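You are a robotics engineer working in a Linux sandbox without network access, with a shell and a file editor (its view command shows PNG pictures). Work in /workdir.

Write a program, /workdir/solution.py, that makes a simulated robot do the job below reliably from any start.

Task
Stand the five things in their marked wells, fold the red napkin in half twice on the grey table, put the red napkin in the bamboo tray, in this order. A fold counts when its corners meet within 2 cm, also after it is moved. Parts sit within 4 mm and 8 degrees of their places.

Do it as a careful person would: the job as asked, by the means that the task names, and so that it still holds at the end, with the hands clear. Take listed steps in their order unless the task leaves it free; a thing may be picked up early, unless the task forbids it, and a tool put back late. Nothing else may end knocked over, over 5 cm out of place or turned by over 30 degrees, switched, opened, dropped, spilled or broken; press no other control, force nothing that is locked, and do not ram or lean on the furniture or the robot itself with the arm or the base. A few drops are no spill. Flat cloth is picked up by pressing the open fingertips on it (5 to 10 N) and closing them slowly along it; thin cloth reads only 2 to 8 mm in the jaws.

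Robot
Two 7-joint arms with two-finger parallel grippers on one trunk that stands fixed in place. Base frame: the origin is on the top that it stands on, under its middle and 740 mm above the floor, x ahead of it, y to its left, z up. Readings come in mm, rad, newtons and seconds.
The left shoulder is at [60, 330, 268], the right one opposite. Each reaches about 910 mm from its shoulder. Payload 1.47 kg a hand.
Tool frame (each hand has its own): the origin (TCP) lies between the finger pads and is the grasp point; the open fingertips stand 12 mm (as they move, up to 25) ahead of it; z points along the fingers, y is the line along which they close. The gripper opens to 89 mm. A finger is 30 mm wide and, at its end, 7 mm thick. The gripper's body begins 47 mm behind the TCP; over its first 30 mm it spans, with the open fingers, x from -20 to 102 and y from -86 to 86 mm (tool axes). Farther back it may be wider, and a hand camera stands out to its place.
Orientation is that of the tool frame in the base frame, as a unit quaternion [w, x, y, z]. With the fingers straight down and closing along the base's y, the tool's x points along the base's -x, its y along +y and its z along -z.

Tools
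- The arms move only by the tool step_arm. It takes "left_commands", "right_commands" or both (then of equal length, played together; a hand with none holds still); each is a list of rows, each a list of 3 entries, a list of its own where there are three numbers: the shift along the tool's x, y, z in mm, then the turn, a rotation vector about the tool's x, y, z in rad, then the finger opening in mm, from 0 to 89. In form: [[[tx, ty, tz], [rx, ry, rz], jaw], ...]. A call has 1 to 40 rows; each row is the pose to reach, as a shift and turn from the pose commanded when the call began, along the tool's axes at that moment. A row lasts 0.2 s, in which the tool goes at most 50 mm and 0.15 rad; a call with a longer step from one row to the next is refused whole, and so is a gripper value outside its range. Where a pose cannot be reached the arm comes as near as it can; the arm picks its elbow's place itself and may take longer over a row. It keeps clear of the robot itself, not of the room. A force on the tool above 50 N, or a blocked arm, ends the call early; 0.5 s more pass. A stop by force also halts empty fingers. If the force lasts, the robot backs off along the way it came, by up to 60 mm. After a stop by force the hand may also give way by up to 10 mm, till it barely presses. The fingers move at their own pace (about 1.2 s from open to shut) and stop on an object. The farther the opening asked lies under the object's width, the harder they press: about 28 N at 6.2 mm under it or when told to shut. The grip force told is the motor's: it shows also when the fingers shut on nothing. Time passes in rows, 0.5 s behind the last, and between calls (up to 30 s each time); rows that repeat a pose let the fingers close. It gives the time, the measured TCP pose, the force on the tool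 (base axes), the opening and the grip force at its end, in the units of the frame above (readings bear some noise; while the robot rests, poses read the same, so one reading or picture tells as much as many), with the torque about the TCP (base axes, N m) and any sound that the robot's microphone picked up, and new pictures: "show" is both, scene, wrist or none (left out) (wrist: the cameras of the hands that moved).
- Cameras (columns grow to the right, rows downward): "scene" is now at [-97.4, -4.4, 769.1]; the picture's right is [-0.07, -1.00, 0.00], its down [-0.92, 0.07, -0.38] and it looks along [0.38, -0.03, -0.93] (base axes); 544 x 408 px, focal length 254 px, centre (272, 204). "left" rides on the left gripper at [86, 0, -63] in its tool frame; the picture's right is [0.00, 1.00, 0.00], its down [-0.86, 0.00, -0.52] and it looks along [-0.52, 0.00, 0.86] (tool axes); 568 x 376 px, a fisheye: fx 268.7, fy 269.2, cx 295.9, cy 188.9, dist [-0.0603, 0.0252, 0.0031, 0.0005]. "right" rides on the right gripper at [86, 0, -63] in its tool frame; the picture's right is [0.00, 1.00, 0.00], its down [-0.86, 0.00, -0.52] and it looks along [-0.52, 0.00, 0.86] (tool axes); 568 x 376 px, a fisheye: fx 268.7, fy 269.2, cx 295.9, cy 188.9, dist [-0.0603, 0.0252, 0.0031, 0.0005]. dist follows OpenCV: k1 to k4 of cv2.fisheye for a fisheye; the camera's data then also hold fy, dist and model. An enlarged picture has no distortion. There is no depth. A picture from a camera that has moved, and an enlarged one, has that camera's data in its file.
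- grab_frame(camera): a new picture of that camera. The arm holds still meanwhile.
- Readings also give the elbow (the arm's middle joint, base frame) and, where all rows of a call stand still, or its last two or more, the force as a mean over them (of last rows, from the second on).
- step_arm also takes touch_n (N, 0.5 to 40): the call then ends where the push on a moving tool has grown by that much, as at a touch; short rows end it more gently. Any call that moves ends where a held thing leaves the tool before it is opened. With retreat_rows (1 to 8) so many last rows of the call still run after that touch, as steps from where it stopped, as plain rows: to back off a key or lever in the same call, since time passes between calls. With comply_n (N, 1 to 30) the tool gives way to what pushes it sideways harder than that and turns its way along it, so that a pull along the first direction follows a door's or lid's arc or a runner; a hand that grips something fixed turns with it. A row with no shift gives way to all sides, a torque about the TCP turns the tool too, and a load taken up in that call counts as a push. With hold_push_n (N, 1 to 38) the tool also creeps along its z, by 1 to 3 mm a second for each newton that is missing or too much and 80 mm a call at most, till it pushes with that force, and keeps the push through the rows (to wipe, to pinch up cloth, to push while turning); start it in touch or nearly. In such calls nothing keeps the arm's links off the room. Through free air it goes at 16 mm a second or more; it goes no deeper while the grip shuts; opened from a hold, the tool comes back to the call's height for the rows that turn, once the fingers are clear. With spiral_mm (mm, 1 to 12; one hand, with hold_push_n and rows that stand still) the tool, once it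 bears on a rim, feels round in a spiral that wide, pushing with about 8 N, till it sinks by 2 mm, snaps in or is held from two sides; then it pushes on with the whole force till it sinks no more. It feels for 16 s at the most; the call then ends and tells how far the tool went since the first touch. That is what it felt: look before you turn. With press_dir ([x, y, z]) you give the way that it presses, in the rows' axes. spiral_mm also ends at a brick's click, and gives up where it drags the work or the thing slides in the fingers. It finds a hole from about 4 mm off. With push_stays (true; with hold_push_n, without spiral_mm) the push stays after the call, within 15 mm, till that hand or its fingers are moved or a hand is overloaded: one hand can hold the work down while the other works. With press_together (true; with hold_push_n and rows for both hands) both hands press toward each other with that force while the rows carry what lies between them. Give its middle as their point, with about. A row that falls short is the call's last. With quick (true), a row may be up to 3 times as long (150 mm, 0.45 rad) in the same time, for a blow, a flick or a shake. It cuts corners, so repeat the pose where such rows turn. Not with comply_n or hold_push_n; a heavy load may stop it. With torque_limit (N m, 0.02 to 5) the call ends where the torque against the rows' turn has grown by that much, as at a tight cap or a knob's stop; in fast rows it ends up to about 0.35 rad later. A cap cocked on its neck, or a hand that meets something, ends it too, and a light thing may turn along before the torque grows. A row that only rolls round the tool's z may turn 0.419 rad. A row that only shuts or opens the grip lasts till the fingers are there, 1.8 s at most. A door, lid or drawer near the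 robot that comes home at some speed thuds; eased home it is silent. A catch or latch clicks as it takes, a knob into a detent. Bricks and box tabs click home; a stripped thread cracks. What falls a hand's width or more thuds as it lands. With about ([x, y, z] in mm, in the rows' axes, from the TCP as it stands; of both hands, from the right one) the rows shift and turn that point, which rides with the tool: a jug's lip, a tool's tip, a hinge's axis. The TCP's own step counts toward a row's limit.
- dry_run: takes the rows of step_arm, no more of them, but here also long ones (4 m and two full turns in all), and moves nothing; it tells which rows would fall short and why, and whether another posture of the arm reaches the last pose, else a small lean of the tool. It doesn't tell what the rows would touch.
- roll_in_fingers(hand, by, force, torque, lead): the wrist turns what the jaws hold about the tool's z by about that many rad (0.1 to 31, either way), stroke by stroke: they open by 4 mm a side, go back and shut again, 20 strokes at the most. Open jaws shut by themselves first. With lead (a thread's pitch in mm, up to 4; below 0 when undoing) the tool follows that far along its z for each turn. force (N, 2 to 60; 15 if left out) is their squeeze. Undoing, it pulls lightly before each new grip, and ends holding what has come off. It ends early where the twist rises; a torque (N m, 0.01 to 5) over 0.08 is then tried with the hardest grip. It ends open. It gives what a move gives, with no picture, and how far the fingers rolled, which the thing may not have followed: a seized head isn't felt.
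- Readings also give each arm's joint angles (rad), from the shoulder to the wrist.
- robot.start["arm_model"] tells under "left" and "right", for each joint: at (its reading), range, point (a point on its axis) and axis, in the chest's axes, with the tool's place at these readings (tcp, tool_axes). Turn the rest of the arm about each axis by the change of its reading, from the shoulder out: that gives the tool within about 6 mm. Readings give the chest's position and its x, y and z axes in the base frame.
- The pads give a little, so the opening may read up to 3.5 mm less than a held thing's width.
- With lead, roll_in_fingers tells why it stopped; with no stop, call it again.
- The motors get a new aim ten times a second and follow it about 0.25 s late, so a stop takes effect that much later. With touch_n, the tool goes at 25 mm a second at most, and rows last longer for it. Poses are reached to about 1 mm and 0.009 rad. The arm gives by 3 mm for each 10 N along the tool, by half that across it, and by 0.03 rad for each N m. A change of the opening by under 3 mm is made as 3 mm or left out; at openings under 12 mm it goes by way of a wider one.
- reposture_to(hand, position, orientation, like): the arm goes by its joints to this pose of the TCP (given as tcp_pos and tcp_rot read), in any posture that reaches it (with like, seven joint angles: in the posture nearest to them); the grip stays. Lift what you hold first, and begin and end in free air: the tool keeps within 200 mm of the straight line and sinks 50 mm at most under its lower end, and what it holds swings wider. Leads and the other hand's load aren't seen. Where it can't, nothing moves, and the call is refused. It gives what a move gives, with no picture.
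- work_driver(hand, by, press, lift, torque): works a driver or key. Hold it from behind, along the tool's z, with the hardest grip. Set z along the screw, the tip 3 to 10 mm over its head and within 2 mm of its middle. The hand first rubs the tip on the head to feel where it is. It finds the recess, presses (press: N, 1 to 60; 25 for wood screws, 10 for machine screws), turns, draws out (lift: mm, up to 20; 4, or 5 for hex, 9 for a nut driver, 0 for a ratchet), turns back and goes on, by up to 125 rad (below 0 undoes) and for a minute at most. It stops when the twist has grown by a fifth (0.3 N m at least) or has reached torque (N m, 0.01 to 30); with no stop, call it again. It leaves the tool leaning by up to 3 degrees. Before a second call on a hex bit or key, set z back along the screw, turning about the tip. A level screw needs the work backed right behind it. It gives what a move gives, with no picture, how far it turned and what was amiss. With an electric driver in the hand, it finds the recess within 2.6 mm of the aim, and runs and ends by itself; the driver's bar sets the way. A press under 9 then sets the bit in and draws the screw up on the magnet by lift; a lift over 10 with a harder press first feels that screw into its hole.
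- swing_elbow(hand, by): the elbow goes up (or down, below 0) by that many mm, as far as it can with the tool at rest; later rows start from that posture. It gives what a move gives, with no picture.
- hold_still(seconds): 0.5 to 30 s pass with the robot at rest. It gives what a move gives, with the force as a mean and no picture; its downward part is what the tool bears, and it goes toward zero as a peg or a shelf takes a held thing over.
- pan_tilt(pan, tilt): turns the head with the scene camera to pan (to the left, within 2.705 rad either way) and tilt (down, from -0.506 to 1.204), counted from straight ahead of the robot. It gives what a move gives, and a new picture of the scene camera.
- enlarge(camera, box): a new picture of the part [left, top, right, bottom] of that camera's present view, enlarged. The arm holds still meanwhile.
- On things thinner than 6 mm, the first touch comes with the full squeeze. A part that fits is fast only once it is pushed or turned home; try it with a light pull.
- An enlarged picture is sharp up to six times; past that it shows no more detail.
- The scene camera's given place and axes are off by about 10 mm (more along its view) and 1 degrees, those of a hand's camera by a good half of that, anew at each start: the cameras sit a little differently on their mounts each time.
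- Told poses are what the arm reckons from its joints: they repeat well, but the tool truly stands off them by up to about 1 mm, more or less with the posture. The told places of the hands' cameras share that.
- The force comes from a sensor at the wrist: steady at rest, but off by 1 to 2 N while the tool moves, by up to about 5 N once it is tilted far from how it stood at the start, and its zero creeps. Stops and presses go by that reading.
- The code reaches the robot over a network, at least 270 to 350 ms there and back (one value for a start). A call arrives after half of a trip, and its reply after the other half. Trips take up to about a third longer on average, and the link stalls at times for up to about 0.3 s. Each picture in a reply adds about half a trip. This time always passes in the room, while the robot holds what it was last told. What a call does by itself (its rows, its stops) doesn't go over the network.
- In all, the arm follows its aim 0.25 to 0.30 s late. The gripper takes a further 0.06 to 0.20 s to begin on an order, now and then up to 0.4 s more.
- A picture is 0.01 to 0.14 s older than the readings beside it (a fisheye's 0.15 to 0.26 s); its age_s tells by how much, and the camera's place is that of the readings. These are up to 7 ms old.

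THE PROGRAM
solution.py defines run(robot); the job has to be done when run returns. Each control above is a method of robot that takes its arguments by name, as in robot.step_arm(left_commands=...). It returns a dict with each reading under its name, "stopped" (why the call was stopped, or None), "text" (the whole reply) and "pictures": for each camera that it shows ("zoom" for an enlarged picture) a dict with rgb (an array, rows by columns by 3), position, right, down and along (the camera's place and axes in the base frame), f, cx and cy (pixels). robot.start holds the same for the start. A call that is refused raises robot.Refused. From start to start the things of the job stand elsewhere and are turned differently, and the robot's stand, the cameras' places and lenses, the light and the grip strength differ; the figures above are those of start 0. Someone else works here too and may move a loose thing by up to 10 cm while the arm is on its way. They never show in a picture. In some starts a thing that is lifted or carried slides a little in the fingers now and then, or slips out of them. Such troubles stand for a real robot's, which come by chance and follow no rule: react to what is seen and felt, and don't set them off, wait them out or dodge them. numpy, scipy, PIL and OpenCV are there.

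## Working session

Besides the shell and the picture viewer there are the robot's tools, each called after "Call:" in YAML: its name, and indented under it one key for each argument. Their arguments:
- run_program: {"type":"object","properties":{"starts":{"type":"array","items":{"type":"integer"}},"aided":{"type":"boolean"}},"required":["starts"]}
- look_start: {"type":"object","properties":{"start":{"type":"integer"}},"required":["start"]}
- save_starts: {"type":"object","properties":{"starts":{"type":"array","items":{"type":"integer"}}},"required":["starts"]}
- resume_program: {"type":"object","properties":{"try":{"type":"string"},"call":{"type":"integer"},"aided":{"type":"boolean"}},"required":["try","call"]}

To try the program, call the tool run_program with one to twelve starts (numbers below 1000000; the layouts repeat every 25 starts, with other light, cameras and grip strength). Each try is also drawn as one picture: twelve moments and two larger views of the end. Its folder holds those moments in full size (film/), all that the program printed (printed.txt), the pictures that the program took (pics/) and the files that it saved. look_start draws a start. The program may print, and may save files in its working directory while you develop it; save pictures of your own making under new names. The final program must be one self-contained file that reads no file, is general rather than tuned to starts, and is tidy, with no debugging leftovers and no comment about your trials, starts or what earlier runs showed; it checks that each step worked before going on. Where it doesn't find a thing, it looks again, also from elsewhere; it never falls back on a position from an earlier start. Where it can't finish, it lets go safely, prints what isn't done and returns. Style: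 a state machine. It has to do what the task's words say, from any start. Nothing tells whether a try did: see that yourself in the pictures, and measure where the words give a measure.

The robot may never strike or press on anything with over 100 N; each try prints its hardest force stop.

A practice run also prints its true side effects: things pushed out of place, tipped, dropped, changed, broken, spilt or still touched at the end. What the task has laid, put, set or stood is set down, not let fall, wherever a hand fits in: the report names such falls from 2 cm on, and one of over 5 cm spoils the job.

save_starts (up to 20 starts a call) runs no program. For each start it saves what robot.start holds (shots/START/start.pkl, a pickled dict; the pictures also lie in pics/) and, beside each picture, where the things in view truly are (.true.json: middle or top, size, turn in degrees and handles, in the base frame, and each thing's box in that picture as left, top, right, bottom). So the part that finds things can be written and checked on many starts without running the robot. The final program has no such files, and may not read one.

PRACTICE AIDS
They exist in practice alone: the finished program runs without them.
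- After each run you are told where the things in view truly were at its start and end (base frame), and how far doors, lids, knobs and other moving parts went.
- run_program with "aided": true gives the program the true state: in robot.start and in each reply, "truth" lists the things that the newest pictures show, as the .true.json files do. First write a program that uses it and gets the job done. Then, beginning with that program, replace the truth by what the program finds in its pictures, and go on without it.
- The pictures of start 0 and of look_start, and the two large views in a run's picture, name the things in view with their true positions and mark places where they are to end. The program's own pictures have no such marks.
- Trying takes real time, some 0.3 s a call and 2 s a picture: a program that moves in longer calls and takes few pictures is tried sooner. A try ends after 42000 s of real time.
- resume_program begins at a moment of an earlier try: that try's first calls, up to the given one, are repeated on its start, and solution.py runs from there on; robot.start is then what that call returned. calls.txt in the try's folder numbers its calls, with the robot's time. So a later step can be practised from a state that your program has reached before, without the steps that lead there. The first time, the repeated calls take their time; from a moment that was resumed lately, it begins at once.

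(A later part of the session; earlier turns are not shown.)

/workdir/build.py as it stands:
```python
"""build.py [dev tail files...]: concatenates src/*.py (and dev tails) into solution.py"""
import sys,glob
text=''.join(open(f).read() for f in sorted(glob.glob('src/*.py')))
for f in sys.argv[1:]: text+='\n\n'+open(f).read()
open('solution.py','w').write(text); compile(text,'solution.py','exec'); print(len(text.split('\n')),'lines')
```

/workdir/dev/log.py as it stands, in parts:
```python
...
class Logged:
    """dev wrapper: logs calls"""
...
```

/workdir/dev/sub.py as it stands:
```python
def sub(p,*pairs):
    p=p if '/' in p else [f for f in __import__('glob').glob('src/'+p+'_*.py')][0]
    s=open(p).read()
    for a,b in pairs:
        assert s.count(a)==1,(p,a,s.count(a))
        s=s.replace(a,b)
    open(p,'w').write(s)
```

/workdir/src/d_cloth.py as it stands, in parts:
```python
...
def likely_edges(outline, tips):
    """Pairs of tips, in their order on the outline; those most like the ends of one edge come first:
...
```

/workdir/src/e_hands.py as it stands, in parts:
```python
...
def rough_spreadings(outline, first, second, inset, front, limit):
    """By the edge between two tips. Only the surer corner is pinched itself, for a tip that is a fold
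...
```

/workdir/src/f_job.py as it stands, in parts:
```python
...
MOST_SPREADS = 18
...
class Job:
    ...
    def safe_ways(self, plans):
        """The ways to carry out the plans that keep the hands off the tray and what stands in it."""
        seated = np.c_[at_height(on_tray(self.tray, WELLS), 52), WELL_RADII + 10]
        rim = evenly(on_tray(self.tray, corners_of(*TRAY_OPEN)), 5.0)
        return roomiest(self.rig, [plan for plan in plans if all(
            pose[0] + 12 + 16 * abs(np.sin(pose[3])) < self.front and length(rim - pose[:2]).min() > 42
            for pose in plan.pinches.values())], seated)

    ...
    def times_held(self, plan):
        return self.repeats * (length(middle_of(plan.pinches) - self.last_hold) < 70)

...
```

```bash
cd /workdir; cat dev/log.py dev/fixed.py dev/trace.py dev/spy.py; cat src/d_cloth.py
```

```text
import sys, pickle, time, traceback
np.set_printoptions(precision=2, suppress=True, linewidth=170)
class Logged:
    """dev wrapper: logs calls"""
    def __init__(s, robot):
        s.r = robot; s.start = robot.start; s.Refused = robot.Refused; s.n = 0; s.f = open('calls.log', 'w'); s.truth = robot.start.get('truth'); s.t0=time.time()
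        if len(s.start.get('pictures', {})) < 3:
            s.start = dict(s.start); s.start['pictures'] = dict(pickle.load(open('/workdir/shots/0/start.pkl', 'rb'))['pictures'], **s.start.get('pictures', {}))
    nap = None
    def __getattr__(s, name):
        def call(**kw):
            r = getattr(s.r, name)(**kw); s.n += 1
            if r.get('truth'): s.truth = r['truth']
            o = {k: (len(v) if k.endswith('commands') else v) for k, v in kw.items() if k not in ('like', 'orientation')}
            line = f"{s.n} {name} {o} real {time.time()-s.t0:.0f}"
            if 'right_tcp_pos' in r:
                hs = [h for h in HANDS if h + '_commands' in kw or kw.get('hand') == h]
                line += f" t={r['clock']} " + ' '.join(f"|{h[0]} {r[h+'_tcp_pos']} F{r[h+'_force']} gap {r[h+'_finger_gap']} gf {r[h+'_grip_force']}" for h in hs) + f" {r['stopped']}"
            keys = ('clock','left_','right_','chest','head','left joints','right joints','left elbow','right elbow')
            if name not in ('enlarge','grab_frame'):
                for l in r['text'].split('\n'):
                    if l and not l.startswith(keys) and 'every row is in reach' not in l: line += '\n      > ' + l[:330]
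            print(line, file=s.f, flush=True)
            return r
        return call
    def true(s, name):
        for t in s.truth or []:
            if t['name'] == name: return t
def keep(name, obj):
    pickle.dump(obj, open(name + '.pkl', 'wb'))
VIEWS = []
_look = Rig.look
def look_logged(self, camera, around=None):
    v = _look(self, camera, around)
    VIEWS.append(dict(picture=dict(v.picture, rgb=cv2.imencode('.png', np.asarray(v.picture['rgb'], np.uint8))[1]), hand=v.hand, fix=self.fix[camera].copy(), camera=camera, truth=self.robot.truth, n=self.robot.n, tag=getattr(self, 'tag', '')))
    return v
Rig.look = look_logged
def dev_run(main):
    def run(robot):
        sys.stdout = open('log.txt', 'w', buffering=1)
        try: main(Logged(robot))
        except Exception: traceback.print_exc(file=sys.stdout)
        for i in range(0, len(VIEWS), 70): keep('views' + (str(i // 70) if i else ''), VIEWS[i:i + 70])
    return run
FIX = np.array([-0.6489991083952897, -0.5666983016593325, 4.95923738472077, -0.00046913073776190035, -0.0029383405060898673, -0.0033614319477180167]); TRAY_Y = 270
# dev: traces states and key functions
def _wrap_state(name):
    f = getattr(Job, name)
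    def g(self, *a):
        self.rig.tag = name; print('STATE', name, self.rig.reading['clock'], 'call', self.rig.robot.n)
        return f(self, *a)
    g.__name__ = name; setattr(Job, name, g)
for _n in 'recover locate_tray measure_wells survey_things pick carry place check_seat feel_table_edge survey_napkin spread fold_once slide_out fold_again turn_round stow check_tray lay_down stand_up take_back flick'.split():
    if hasattr(Job, _n): _wrap_state(_n)
_outl = Job.napkin_outlines
def _outl2(self, *a):
    o = _outl(self, *a); t = self.rig.robot.true('red napkin')
    if t:
        c = np.array(t['own_corners']); print('   TRUE', c.astype(int).tolist(), t['lies_open'], 'top', t['top_z'], 'max', length(c[:, None] - c).max().round())
    sq, stray = square_of(o[len(o) // 2]); print('   square', sq.round().astype(int).tolist(), 'sides', length(sq - np.roll(sq, 1, 0)).round(), 'stray', round(stray, 1), 'area', round(area_of(o[len(o) // 2]) / SIDE ** 2, 2), 'front', self.front)
    self.rig.robot.nap = t
    return o
Job.napkin_outlines = _outl2
_hold = take_hold
def take_hold(rig, plan):
    t = getattr(rig.robot, 'nap', None); pinches = plan.pinches
    c = np.array(t['own_corners']) if isinstance(t, dict) else np.zeros((1, 3))
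    print('   pinch', 'edge' if plan.course.way == PI else 'half' if plan.course.lean else 'y', {h: (p[:2].round().tolist(), float(round(p[3], 1)), 'corner', int(length(c[:, :2] - p[:2]).argmin()), round(length(c[:, :2] - p[:2]).min())) for h, p in pinches.items()})
    try: _hold(rig, plan)
    finally: print('   pinched', [rig.gap(h) for h in pinches])
_scoop = scoop_up
def scoop_up(rig, *a):
    try: return _scoop(rig, *a)
    finally: print('   scooped', [rig.gap(h) for h in HANDS])
_feel = Rig.feel
def _feel2(self, goals, *a):
    r = _feel(self, goals, *a)
    print('   feel', r, [(self.measured(h)[0].round(1).tolist(), float(round(self.measured(h)[0][2] - goals[h][-1][2], 1)), self.force(h).tolist()) for h in goals]); return r
Rig.feel = _feel2
_tt = trace_top
def trace_top(view, kind, place, floor, *a):
    r = _tt(view, kind, place, floor, *a); print('   top', kind.label, floor, None if r is None else r - place); return r
_ea = edges_at
def edges_at(o, c):
    r = _ea(o, c); print('   edges', c, r); return r
def main(robot):
    job = Job(robot)
    if 'VARY' in globals(): VARY(robot)
    if robot.start['clock'] > 5:
        job.rig.fix['right'] = FIX; job.waiting = []; job.tray = np.array([300.5, TRAY_Y, 0.]); job.wells = {'x': 0}
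        job.locate_tray = RESUME(job) if 'RESUME' in globals() else job.locate_tray
    job.run()
run = dev_run(main)
# dev: extra pictures around the face grip and the releases
def snap(rig, tag, hands=('left',), jaw=True):
    old = getattr(rig, 'tag', '')
    for hand in hands:
        rig.tag = tag
        if jaw:
            r = rig.robot.enlarge(camera=hand, box=[110, 90, 480, 340]); v = r['pictures']['zoom']
            VIEWS.append(dict(picture=dict(v, rgb=cv2.imencode('.png', np.asarray(v['rgb'], np.uint8))[1]), n=rig.robot.n, tag=tag))
        else: rig.look(hand)
    rig.tag = old; t = rig.robot.true('red napkin')
    if t: c = np.array(t['own_corners']); print('   SNAP', tag, c.astype(int).tolist(), 'max', length(c[:, None] - c).max().round(), [rig.gap(h) for h in HANDS])
_play = Rig.play
def _play2(self, tracks, jaws=None, **o):
    if jaws and len(tracks) == 2 and np.ndim(jaws['left']) and len(jaws['left']) == 14 and jaws['left'][0] > 70: snap(self, 'before', HANDS)
    return _play(self, tracks, jaws, **o)
Rig.play = _play2
_scoop2 = scoop_up
def scoop_up(rig, *a):
    try: return _scoop2(rig, *a)
    finally: snap(rig, 'scooped', HANDS)
_letgo = let_go
def let_go(rig, *a):
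    snap(rig, 'down'); _letgo(rig, *a); snap(rig, 'laid', jaw=False)


# ---------------------------------------------------------------- the napkin

CLOTH_PLAN = Plan((20, -520), (560, 480), 1.0)
OUTLINE_STEP = 2.0
SIDE = 332.0            # of the open napkin
LAYER = 1.0             # what the jaws read for each layer of it


def redness_of(view):
    """Above zero where a pixel has the napkin's colour; yellow and brown stay below."""
    shades = shades_of(view)
    return shades[..., 1] + np.minimum(shades[..., 2], 0.1)


def evenly(loop, step):
    """A closed line, drawn anew with points about step apart."""
    loop = np.vstack([loop, loop[:1]])
    run = np.r_[0, np.cumsum(length(np.diff(loop, axis=0)))]
    stops = np.linspace(0, run[-1], int(run[-1] / step), endpoint=False)
    return np.stack([np.interp(stops, run, loop[:, k]) for k in (0, 1)], -1)


def area_of(loop):
    """The area within a closed line; below zero if it runs clockwise."""
    return cv2.contourArea(np.asarray(loop, np.float32), True)


def red_patches(view, z):
    """1 for each cell of the plan that shows the napkin's colour at that height."""
    red = CLOTH_PLAN.draw(view, redness_of(view) * view.open_part(), z)
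    level = np.clip(0.45 * cv2.dilate(red, np.ones((7, 7))), 0.17, 0.6)
    return cv2.morphologyEx((red > level).astype(np.uint8), cv2.MORPH_CLOSE, np.ones((3, 3)))


def has_moved(view, outline, height):
    """Whether the napkin, at most that high, shows well beyond the outline that it had."""
    outside = np.ones(CLOTH_PLAN.places.shape[:2], np.uint8)
    cv2.fillPoly(outside, [CLOTH_PLAN.pixel_of(outline).round().astype(np.int32)], 0)
    distance, places = cv2.distanceTransform(outside, cv2.DIST_L2, 3), CLOTH_PLAN.places
    rays = [places + (view.place[:2] - places) * z / view.place[2] for z in np.linspace(0, height, 4)]
    beyond = np.min([cv2.remap(distance, CLOTH_PLAN.pixel_of(ray).astype(np.float32), None, 1) for ray in rays], 0)
    return np.sum(red_patches(view, 0.0) & (beyond > 8) & (beyond < 60)) > 600


def napkin_outline(view, z=1.0):
    """The outline of the largest red patch at that height, anticlockwise, or None."""
    loops = cv2.findContours(red_patches(view, z), cv2.RETR_EXTERNAL, cv2.CHAIN_APPROX_NONE)[0]
    loop = max(loops, key=cv2.contourArea, default=None)
    if loop is None or cv2.contourArea(loop) < 8000:
        return None
    loop = evenly(CLOTH_PLAN.place_of(loop[:, 0]), OUTLINE_STEP)
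    return loop if area_of(loop) > 0 else loop[::-1]


def fit_line(points):
    """A point on the best line, its direction from the first point on, and the points' scatter."""
    middle = points.mean(0)
    way = np.linalg.svd(points - middle, full_matrices=False)[2][0]
    way = way * np.sign(way @ (points[-1] - points[0]))
    return middle, way, float(np.std((points - middle) @ [-way[1], way[0]]))


def crossing(one, other):
    """Where two lines meet, each given as a point and a direction."""
    along = np.linalg.lstsq(np.array([one[1], -other[1]]).T, other[0] - one[0], rcond=None)[0]
    return one[0] + along[0] * one[1]


def distances(points, loop):
    return length(points[:, None] - loop).min(1)


@dataclass
class Tip:
    """A place where the outline juts out. trust is 1 for a flat, square corner of the cloth."""
    place: np.ndarray
    edges: dict     # the ways in which the outline runs on (1) and back (-1) from it
    trust: float
    index: int      # in the outline


def bends_of(outline, span):
    """How far the outline turns to the left at each point, between chords of that many steps."""
    before, after = outline - np.roll(outline, span, 0), np.roll(outline, -span, 0) - outline
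    return wrap(np.arctan2(after[:, 1], after[:, 0]) - np.arctan2(before[:, 1], before[:, 0]))


def tips_of(outline, others):
    """The outline's tips. The outlines from other views part from it where the cloth is raised."""
    bend, tips = bends_of(outline, 10), []
    while len(tips) < 8 and bend.max() > 0.3:
        best = bend.argmax()
        near = np.roll(outline, 20 - best, 0)[:41]
        bend[np.arange(best - 20, best + 21) % len(bend)] = 0
        arrival, departure = fit_line(near[:17]), fit_line(near[-17:])
        skew = wrap(angle_of(departure[1]) - angle_of(arrival[1])) - PI / 2
        bluntness = distances(crossing(arrival, departure)[None], near)[0]
        parallax = np.mean([distances(near[10:31], other).mean() for other in others])
        doubts = np.array([skew / 0.3, bluntness / 5, max(arrival[2], departure[2]) / 1.2, parallax / 2])
        place = crossing(arrival, departure) if bluntness < 6 else near[20]
        edges = {1: angle_of(departure[1]), -1: angle_of(-arrival[1])}
        tips.append(Tip(place, edges, 1 / (1 + doubts @ doubts / 2), best))
    return tips


def stretch(outline, first, second):
    """The part of the outline from one tip on to another."""
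    return np.roll(outline, -first.index, 0)[:(second.index - first.index) % len(outline)]


def likely_edges(outline, tips):
    """Pairs of tips, in their order on the outline; those most like the ends of one edge come first:
    sure tips, a side's length apart, with no notch between them."""
    def likeness(pair):
        bends = stretch(bends_of(outline, 6), *pair)
        misfit, notches = len(bends) * OUTLINE_STEP - SIDE, np.maximum(-bends[10:-10], 0).sum() / 6
        return (np.sqrt(pair[0].trust * pair[1].trust) * (0.05 + 1 / (1 + (misfit / 30) ** 2))
                / (1 + (notches / 0.6) ** 2))

    pairs = [pair for pair in permutations(tips, 2) if 170 < length(pair[0].place - pair[1].place) < SIDE + 15]
    return sorted(pairs, key=likeness, reverse=True)


def smooth_sides(outline, tips):
    """Pairs of tips between which a whole side of the napkin lies straight, with the next sides
    running off square. Each comes with how far the outline strays from that."""
    sides = []
    for first, second in permutations(tips, 2):
        run = second.place - first.place
        if abs(length(run) - SIDE) < 16 and len(stretch(outline, first, second)) * OUTLINE_STEP < 1.2 * SIDE:
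            inward = turned(run, PI / 2) / 4
            bends = (first.place + inward, first.place, second.place, second.place + inward)
            stray = distances(np.vstack([np.linspace(a, b, 12) for a, b in zip(bends, bends[1:])]), outline).max()
            sides.append((stray + abs(length(run) - SIDE) / 2, first, second))
    return [side for side in sides if side[0] < 24]


def square_of(outline):
    """The four corners, anticlockwise, of the four-sided figure that best fits the outline,
    and how far the outline strays from it."""
    box = cv2.boxPoints(cv2.minAreaRect(outline.astype(np.float32))).astype(float)
    corners = box if area_of(box) > 0 else box[::-1]
    for _ in range(2):
        ends = [length(outline - corner).argmin() for corner in corners]
        sides = [np.roll(outline, -a, 0)[:(b - a) % len(outline)] for a, b in zip(ends, np.roll(ends, -1))]
        if min(len(side) for side in sides) < 25:
            return corners, np.inf
        lines = [fit_line(side[3:-3]) for side in sides]
        corners = np.array([crossing(lines[i - 1], lines[i]) for i in range(4)])
    frame = evenly(corners, OUTLINE_STEP)
    return corners, max(distances(outline, frame).max(), distances(frame, outline).max())


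def lies_open(outline, slack=0.0):
    """Whether the outline is the whole napkin's, with no corner turned in."""
    corners, stray = square_of(outline)
    sides = length(corners - np.roll(corners, 1, 0))
    return max(stray - 1.5, distances(corners, outline).max(), np.abs(sides - SIDE).max() - 1.5) < 9.5 + slack


def middle_lines(outline, tips):
    """The ends of the lines that halve the napkin, measured off from sides that lie smooth; the surest first."""
    half, found = int(SIDE / 2 / OUTLINE_STEP), []
    for _, first, second in smooth_sides(outline, tips):
        sides = (np.roll(outline[::-1], first.index, 0)[:half + 15], np.roll(outline, -second.index, 0)[:half + 15])
        lines = [fit_line(points[3:-3]) for points in (stretch(outline, first, second), *sides)]
        flaws = np.array([(length(second.place - first.place) - SIDE) / 12,
                          *[line[2] / 3 for line in lines], *[lines[0][1] @ line[1] / 0.12 for line in lines[1:]],
                          *[0.25 / tip.trust for tip in (first, second)]])
        ends = [side[np.abs(length(side - tip.place) - SIDE / 2).argmin()]
                for side, tip in zip(sides, (first, second))]
        if np.abs(flaws).max() < 1:
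            found.append((flaws @ flaws, np.array(ends)))
    return [ends for _, ends in sorted(found, key=lambda entry: entry[0])]


def folded_corners(outline, folds, front):
    """The outline's corners if it has the shape that so many folds give, or None.

    The first two are the right and the left end of the short side that lies farthest ahead.
    A front side that droops over the table's edge is put where it would lie if it were level.
    """
    corners, stray = square_of(outline)
    sides = length(corners - np.roll(corners, -1, 0))
    corners = np.roll(corners, -max(range(4), key=lambda i: (corners[i] + corners[i - 3])[0] * (sides[i] < 250)), 0)
    runs, drooping = corners[:2] - corners[:1:-1], corners[:2, 0] > front - 5
    lacks = SIDE / folds + 1 - length(runs)
    widths = length(corners[::2] - corners[1::2]) - SIDE / 2 - 2
    if stray > 12 + 6 * drooping.any() or np.abs(widths).max() > 14 or np.any(np.abs(lacks) > 14 + 40 * drooping):
        return None
    corners[:2] += runs * (np.maximum(lacks, 0) / length(runs))[:, None]
    return corners


def edges_at(outline, corner):
    """The x and the y at which the outline's two edges run close by a corner."""
    near, far = np.abs(outline - corner).T, np.abs(outline - corner).T[::-1]
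    parts = [line[mask] for line, mask in zip(outline.T, (near < 22) & (far > near + 6) & (far < 45))]
    if min(len(part) for part in parts) < 4:
        raise Trouble("the napkin's corner is not where it was seen")
    return np.array([np.median(part) for part in parts])
```

```bash
cd /workdir; cat src/a_motion.py
```

```text
from collections import Counter
from dataclasses import dataclass, replace
from functools import lru_cache
from itertools import combinations, islice, permutations, product

import cv2
import numpy as np
from scipy.optimize import least_squares
from scipy.spatial.transform import Rotation

PI = np.pi
HANDS = ("left", "right")
UP = np.array([0.0, 0.0, 1.0])

# Lengths are in mm and angles in rad, in the base frame. A hand's pose is the array
# [x, y, z, heading, pitch, roll]: heading is the way its camera side faces. A positive pitch
# swings the fingers from straight down toward that way, a positive roll to the left of it.

WALL_X = -115.0         # no part of an arm's axis goes farther back than this
FOOT_ROOM = 74.0        # the hand stays this far from the axis of an arm's foot
FINGERTIP = 23.5        # nearly shut fingertips stand this far ahead of the TCP
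GIVE = 0.3              # of an arm along its tool, for each newton
HOVER = 170.0           # at this height a hand is clear of all that stands on the table
LEFT_PARK = np.array([0, -0.1, -0.8, 2.0, 0, 1.3, -2.0])    # joint angles, clear of the tray


class Trouble(Exception):
    """A step did not work out."""


# ---------------------------------------------------------------- geometry

def unit(angle):
    return np.array([np.cos(angle), np.sin(angle)])


def angle_of(vector):
    return float(np.arctan2(vector[1], vector[0]))


def wrap(angle):
    return (angle + PI) % (2 * PI) - PI


def length(vector):
    return np.linalg.norm(vector, axis=-1)


def turned(points, angle):
    """Plane points turned about the origin."""
    c, s = np.cos(angle), np.sin(angle)
    return np.asarray(points) @ np.array([[c, s], [-s, c]])


def at_height(points, z):
    points = np.asarray(points, float)
    return np.concatenate([points, np.zeros(points.shape[:-1] + (1,)) + z], axis=-1)


def ring(count):
    return unit(np.arange(count) * 2 * PI / count).T


def matrix_of(rotvec):
    return cv2.Rodrigues(np.asarray(rotvec, float))[0]


def rotvec_of(matrix):
    return Rotation.from_matrix(matrix).as_rotvec()


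def pose_of(xy, z, heading, pitch=0.0, roll=0.0):
    return np.array([xy[0], xy[1], z, heading, pitch, roll], float)


def axes_of(pose):
    """The tool's axes as the columns of a matrix."""
    (c, s), (cp, sp), (cr, sr) = unit(pose[3:]).T
    pitched = np.array([[cp * c, s, sp * c], [cp * s, -c, sp * s], [sp, 0.0, -cp]])
    return pitched @ [[1, 0, 0], [0, cr, -sr], [0, sr, cr]]


def raised(pose, by):
    return pose + [0, 0, by, 0, 0, 0]


def hovering(pose):
    return raised(pose, max(0.0, HOVER - pose[2]))


def shifted(pose, by):
    return pose + [by[0], by[1], 0, 0, 0, 0]


def steps_between(start, goal, stride, turn=0.14):
    """Poses from after start up to goal, at most stride and turn apart."""
    change = goal - start
    count = int(np.ceil(max(length(change[:3]) / stride, length(change[3:]) / turn, 1)))
    return [start + change * (i + 1) / count for i in range(count)]


def finger_length(opening):
    """How far the fingertips stand ahead of the TCP."""
    return FINGERTIP - 11.5 * (opening / 89) ** 2.6


@lru_cache
def hand_points(opening):
    """Points all over the fingers, knuckles, camera and the body's near end, in the tool frame."""
    half = opening / 2
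    parts = [((-15, 15), (half, half + 8), (6, FINGERTIP)),
             ((-15, 15), (half, half + 13), (-20, 5)),
             ((-15, 15), (half, half + 20), (-33, -20)),
             ((-15, 15), (half, half + 32), (-47, -34)),
             ((-20, 20), (0, max(half + 42, 60)), (-77, -47)),
             ((30, 102), (0, 22), (-85, -45)),
             ((-42, 42), (0, 55), (-140, -80))]
    points = []
    for part in parts:
        lines = [np.linspace(a, b, int(np.ceil((b - a) / 11)) + 1) for a, b in part]
        points.append(np.stack(np.meshgrid(*lines), -1).reshape(-1, 3))
    points = np.vstack(points)
    return np.vstack([points, points * [1, -1, 1]])


def paced(starts, goals, stride):
    """Straight tracks of equal length that bring each hand through its goals, all in step."""
    tracks = {hand: [starts[hand]] for hand in goals}
    for stage in zip(*goals.values()):
        count = max(len(steps_between(track[-1], goal, stride)) for track, goal in zip(tracks.values(), stage))
        for track, goal in zip(tracks.values(), stage):
            track += list(np.linspace(track[-1], goal, count + 1)[1:])
    return {hand: track[1:] for hand, track in tracks.items()}


# ---------------------------------------------------------------- arms

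HAND_BALLS = np.array([[0, 0, 0, 25], [0, 28, -55, 32], [0, -28, -55, 32], [70, 0, -65, 36],
                       [0, 0, -110, 48], [0, 0, -180, 48], [0, 0, -240, 32]])   # middle and radius, in the tool frame
MAST_BALLS = np.array([[-15, 0, z, 50] for z in (30, 100, 170)])    # the same for the head's mast


def room_between(one, other):
    """The least room between two sets of balls."""
    return (length(one[:, None, :3] - other[:, :3]) - one[:, 3:] - other[:, 3]).min()


class Arm:
    """Kinematics of one arm, to foresee where its joints and its elbow will go."""

    def __init__(self, model, chest):
        self.zero = np.array(model["at"])
        self.low, self.high = np.array(model["range"]).T
        self.points = np.array(model["point"]) + chest
        self.axes = np.array(model["axis"]) / length(model["axis"])[:, None]
        self.tcp = np.array(model["tcp"]) + chest
        self.tool = np.array(model["tool_axes"]).T
        self.foot = self.points[0, :2]

    def forward(self, joints):
        """The TCP, the tool's axes, and a point and the direction of each joint's axis."""
        turn, shift = np.eye(3), np.zeros(3)
        points, axes = np.empty((7, 3)), np.empty((7, 3))
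        for i in range(7):
            points[i], axes[i] = turn @ self.points[i] + shift, turn @ self.axes[i]
            step = matrix_of(axes[i] * (joints[i] - self.zero[i]))
            turn, shift = step @ turn, step @ (shift - points[i]) + points[i]
        return turn @ self.tcp + shift, turn @ self.tool, points, axes

    def solve(self, pose, joints, free=np.ones(7), rounds=10):
        """Joint angles for the pose by least change of the free joints, or None."""
        want, usable = axes_of(pose), free
        for _ in range(rounds):
            tcp, tool, points, axes = self.forward(joints)
            error = np.r_[(pose[:3] - tcp) / 300, cv2.Rodrigues(want @ tool.T)[0].ravel()]
            if np.abs(error).max() < 2e-3:
                return joints
            jacobian = np.vstack([np.cross(axes, tcp - points).T / 300, axes.T]) * usable
            change = jacobian.T @ np.linalg.solve(jacobian @ jacobian.T + 1e-4 * np.eye(6), error)
            wanted = joints + change / max(1.0, 2 * np.abs(change).max())
            joints = np.clip(wanted, self.low + 0.05, self.high - 0.05)
            usable = usable * (joints == wanted)
        return None

    def is_sound(self, joints):
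        """Whether there is such a posture and its elbow is off the wall."""
        return joints is not None and self.forward(joints)[2][2:5, 0].min() > WALL_X

    def posture(self, pose):
        """Joint angles for the pose with the elbow as straight up as it can be, or None."""
        wrist = pose[:3] - 247 * axes_of(pose)[:, 2]
        bearing, side = angle_of(wrist[:2] - self.foot), np.sign(self.axes[0, 2])
        seed = np.array([side * bearing, 0, 0, 2.0, 0, 1.1, side * wrap(bearing - pose[3])])
        joints = self.solve(pose, seed, np.array([1, 1, 0, 1, 1, 1, 1]), 30)
        joints = self.solve(pose, seed, rounds=30) if joints is None else joints
        return joints if self.is_sound(joints) else None

    def follow(self, joints, poses):
        """Joint angles after the poses are followed in turn; None if that is unsound."""
        for pose in poses:
            joints = self.solve(pose, joints)
            if not self.is_sound(joints):
                return None
        return joints

    def meets_wall(self, joints, poses):
        """Whether following the poses would swing the elbow back toward the wall."""
        limit = min(WALL_X - 20, self.forward(joints)[2][2:5, 0].min() - 5)
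        for pose in poses:
            joints = self.solve(pose, joints)
            if joints is None or self.forward(joints)[2][2:5, 0].min() < limit:
                return joints is not None
        return False

    def foot_room(self, pose, opening):
        """How near the hand comes to the axis of its own arm's foot."""
        return length((hand_points(opening) @ axes_of(pose).T + pose[:3])[:, :2] - self.foot).min()

    def balls(self, joints):
        """Balls that fill the arm and its hand, as rows of middle and radius."""
        tcp, tool, points, _ = self.forward(joints)
        links = [np.linspace(points[a], points[b], 6) for a, b in ((1, 3), (3, 5))]
        column = np.linspace(at_height(self.foot, 0), points[1], 5)
        return np.vstack([np.c_[np.vstack([column, *links]), np.full(17, 48)],
                          np.c_[HAND_BALLS[:, :3] @ tool.T + tcp, HAND_BALLS[:, 3]]])

    def elbow_lean(self, joints):
        """How far the elbow stands beside the upright plane through shoulder and wrist."""
        points = self.forward(joints)[2][:, :2] - self.foot
        return abs(turned(points[3], -angle_of(points[4]))[1])


class Rig:
    """The robot's controls in terms of poses in the base frame."""

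    def __init__(self, robot):
        self.robot = robot
        self.reading = robot.start
        chest = np.array(robot.start["chest position"])
        self.arms = {hand: Arm(robot.start["arm_model"][hand], chest) for hand in HANDS}
        self.jaw = {hand: min(89.0, self.gap(hand)) for hand in HANDS}
        self.aim = {hand: self.measured(hand) for hand in HANDS}
        self.fix = {camera: np.zeros(6) for camera in HANDS + ("scene",)}

    def gap(self, hand):
        return float(self.reading[hand + "_finger_gap"])

    def force(self, hand):
        return np.array(self.reading[hand + "_force"], float)

    def joints(self, hand):
        return np.array(self.reading[hand + "_joint angles"], float)

    def measured(self, hand):
        w, x, y, z = self.reading[hand + "_tcp_rot"]
        return (np.array(self.reading[hand + "_tcp_pos"], float),
                Rotation.from_quat([x, y, z, w]).as_matrix())

    def pose(self, hand):
        """The pose last commanded."""
        place, axes = self.aim[hand]
        return np.r_[place, angle_of(axes[:, 0]), np.arcsin(axes[2, 0]), np.arctan2(-axes[2, 1], -axes[2, 2])]

    def rows(self, hand, poses, jaws):
        place, axes = self.aim[hand]
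        return [[(axes.T @ (pose[:3] - place)).tolist(),
                 rotvec_of(axes.T @ axes_of(pose)).tolist(), float(jaw)]
                for pose, jaw in zip(poses, jaws)]

    def play(self, tracks, jaws=None, **options):
        """Plays a list of poses for each hand, together. Returns why it stopped, or None.

        jaws gives a hand one opening, or one for each pose.
        """
        if any(self.arms[hand].meets_wall(self.joints(hand), poses) for hand, poses in tracks.items()):
            return "an elbow would meet the wall"
        count = max(len(poses) for poses in tracks.values())
        jaws = {hand: np.zeros(count) + (jaws or {}).get(hand, self.jaw[hand]) for hand in tracks}
        first = 0
        while first < count:
            last = min(count, first + 40)
            while max(abs(poses[last - 1][3] - poses[first][3]) for poses in tracks.values()) > 2.7:
                last -= 1
            commands = {hand + "_commands": self.rows(hand, poses[first:last], jaws[hand][first:last])
                        for hand, poses in tracks.items()}
            self.reading = self.robot.step_arm(**commands, **options)
            stopped = self.reading["stopped"]
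            for hand, poses in tracks.items():
                self.jaw[hand] = float(jaws[hand][last - 1])
                self.aim[hand] = poses[last - 1][:3].copy(), axes_of(poses[last - 1])
                if "hold_push_n" in options and not stopped:
                    self.aim[hand][0][2] = self.measured(hand)[0][2] - GIVE * self.force(hand)[2]
                elif stopped or self.lag(hand) > 6:
                    self.aim[hand] = self.measured(hand)
            if stopped:
                return stopped
            first = last
        return None

    def lag(self, hand):
        return float(length(self.measured(hand)[0] - self.aim[hand][0]))

    def lines(self, goals, stride=45.0):
        """Tracks in straight lines through each hand's goals, turning the short way to the first."""
        starts = {hand: self.pose(hand) for hand in goals}
        for hand, start in starts.items():
            start[3] = goals[hand][0][3] + wrap(start[3] - goals[hand][0][3])
        return paced(starts, goals, stride)

    def move(self, goals, stride=45.0, jaw=None):
        """Moves the hands in straight lines through their goals, and checks that they arrive."""
        stopped = self.play(self.lines(goals, stride), None if jaw is None else dict.fromkeys(goals, jaw))
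        if stopped or any(length(self.measured(hand)[0] - poses[-1][:3]) > 6 for hand, poses in goals.items()):
            raise Trouble(stopped or "a hand fell short of its goal")

    def feel(self, goals, stride, force):
        """Moves the hands slowly toward their goals. Returns whether they met something."""
        return bool(self.play(self.lines(goals, stride), touch_n=force))

    def set_jaws(self, hands, opening):
        self.play({hand: [self.pose(hand)] for hand in hands}, dict.fromkeys(hands, opening))

    def reaches(self, goals):
        """Whether the robot itself finds each hand's goals in reach, taken in turn."""
        commands = {hand + "_commands": self.rows(hand, poses, [self.jaw[hand]] * len(poses))
                    for hand, poses in goals.items()}
        return "short" not in self.robot.dry_run(**commands)["text"]

    def can_follow(self, hand, goals):
        """Whether an arm can take its hand through the goals from its present posture, and stay sound."""
        poses = self.lines({hand: goals})[hand]
        return self.arms[hand].follow(self.joints(hand), poses) is not None and self.reaches({hand: goals})

    def room_along(self, goals, obstacles):
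        """The least room between the arms while the hands go through their goals.

        It is below zero where an arm cannot follow, or meets the robot or a ball given as an obstacle.
        """
        tracks = paced({hand: poses[0] for hand, poses in goals.items()}, goals, 70)
        joints = {hand: self.arms[hand].posture(poses[0]) for hand, poses in goals.items()}
        room = np.inf
        for stage in zip(*tracks.values()):
            for hand, pose in zip(tracks, stage):
                if joints[hand] is not None:
                    joints[hand] = self.arms[hand].follow(joints[hand], [pose])
                if joints[hand] is None or self.arms[hand].foot_room(pose, 44) < FOOT_ROOM:
                    return -np.inf
            arms = [self.arms[hand].balls(joints[hand]) for hand in joints]
            room = min([room] + [room_between(*pair) for pair in combinations(arms, 2)])
            if room < 0 or room_between(np.vstack(arms), np.vstack([obstacles, MAST_BALLS])) < 0:
                return -np.inf
        return room

    def repose(self, hand, joints):
        """Brings an arm into a posture by its joints, through free air."""
        place, axes = self.arms[hand].forward(joints)[:2]
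        x, y, z, w = Rotation.from_matrix(axes).as_quat()
        try:
            self.reading = self.robot.reposture_to(hand=hand, position=place.tolist(),
                                                   orientation=[w, x, y, z], like=joints.tolist())
        except self.robot.Refused as refusal:
            raise Trouble(f"the {hand} arm cannot change its posture: {refusal}")
        self.aim[hand] = place, axes
        if self.reading["stopped"] or self.lag(hand) > 6:
            self.aim[hand] = self.measured(hand)
            raise Trouble(f"the {hand} arm did not arrive")

    def park_left(self):
        """Takes the left arm out of the way; where no way is found, from a little farther to the left."""
        for attempts_left in (3, 2, 1, 0) if np.abs(self.joints("left") - LEFT_PARK).max() > 0.3 else ():
            try:
                return self.repose("left", LEFT_PARK)
            except Trouble:
                if not attempts_left:
                    raise
                self.play(self.lines({"left": [self.pose("left") + (15, 90, 40, 0, 0, 0)]}))

    def route(self, hand, goal):
        """A straight way to the goal that keeps the arm sound and its elbow up, or None."""
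        arm, poses = self.arms[hand], self.lines({hand: [goal]})[hand]
        joints = arm.follow(self.joints(hand), poses)
        return poses if joints is not None and arm.elbow_lean(joints) < 90 else None

    def travel(self, hand, goal, jaw=None):
        """Takes an empty hand to a pose in free air: straight if it can, else by its joints."""
        poses = self.route(hand, goal)
        if poses is None or self.play({hand: poses}, None if jaw is None else {hand: jaw}) \
                or length(self.measured(hand)[0] - goal[:3]) > 6:
            joints = self.arms[hand].posture(goal)
            if joints is None:
                raise Trouble(f"the {hand} hand cannot reach its goal")
            self.repose(hand, joints)
            if jaw is not None and abs(jaw - self.gap(hand)) > 2:
                self.set_jaws([hand], jaw)

    def look(self, camera, around=None):
        """A new picture at rest: the whole view, or enlarged so that it just holds the points."""
        self.reading = self.robot.hold_still(seconds=0.5)
        if around is None:
            picture = self.robot.grab_frame(camera=camera)["pictures"][camera]
        else:
            whole = self.foreseen(camera)
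            pixels = whole.project(np.asarray(around, float))
            size = np.array(whole.rgb.shape[1::-1])
            box = np.r_[np.clip(pixels.min(0), 0, size - 20), np.clip(pixels.max(0) + 1, 20, size)]
            picture = self.robot.enlarge(camera=camera, box=[int(v) for v in box])["pictures"]["zoom"]
        return View(picture, self.fix[camera], self.hand_of(camera))

    def hand_of(self, camera):
        return (*self.measured(camera), self.gap(camera)) if camera in HANDS else None

    def foreseen(self, camera):
        """The camera's view from where it is now, with the picture taken at the start."""
        picture = dict(self.robot.start["pictures"][camera])
        if camera in HANDS:
            place, axes = self.measured(camera)
            picture["position"] = place + axes @ CAMERA_PLACE
            picture["right"], picture["down"], picture["along"] = CAMERA_AXES @ axes.T
        return View(picture, self.fix[camera])
```

```bash
cd /workdir; python3 - <<'E'
import sys; sys.path.insert(0,'dev')
from sub import sub
sub('f',("""            for pair, inset in product(likely_edges(outline, self.tips)[:7], (55, 80)):
                plans = rough_spreadings(outline, *pair, inset, *table)
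                yield from self.safe_ways(plan for plan in plans if not self.times_held(plan))[:1]
""","""            for insets, held in (((55, 80), 0), ((55, 105), 1)):
                for pair, inset in product(likely_edges(outline, self.tips)[:7], insets):
                    plans = rough_spreadings(outline, *pair, inset, *table)
                    yield from self.safe_ways(plan for plan in plans if self.times_held(plan) <= held)[:1]
"""))
E
cat > dev/lim.py <<'E'
MOST_TROUBLES=7; MOST_SPREADS=9
CAP=140*60
_lg=Logged.__getattr__
def _capped(s,name):
    if time.time()-s.t0>CAP: raise RuntimeError('WALL CAP')
    return _lg(s,name)
Logged.__getattr__=_capped
E
python3 build.py dev/log.py dev/fixed.py dev/trace.py dev/spy.py dev/lim.py; python3 -c "import solution"; tail -3 runs/060_start37/calls.log; nproc
```

```text
2168 lines
368 step_arm {'right_commands': 1} real 3950 t=862.4 |r [322.9, 99.7, 314.6] F[-0.3, 0.0, -0.2] gap 88.8 gf 0.1 None
369 hold_still {'seconds': 0.5} real 3953 t=863.7  None
370 grab_frame {'camera': 'right'} real 3955
2
```

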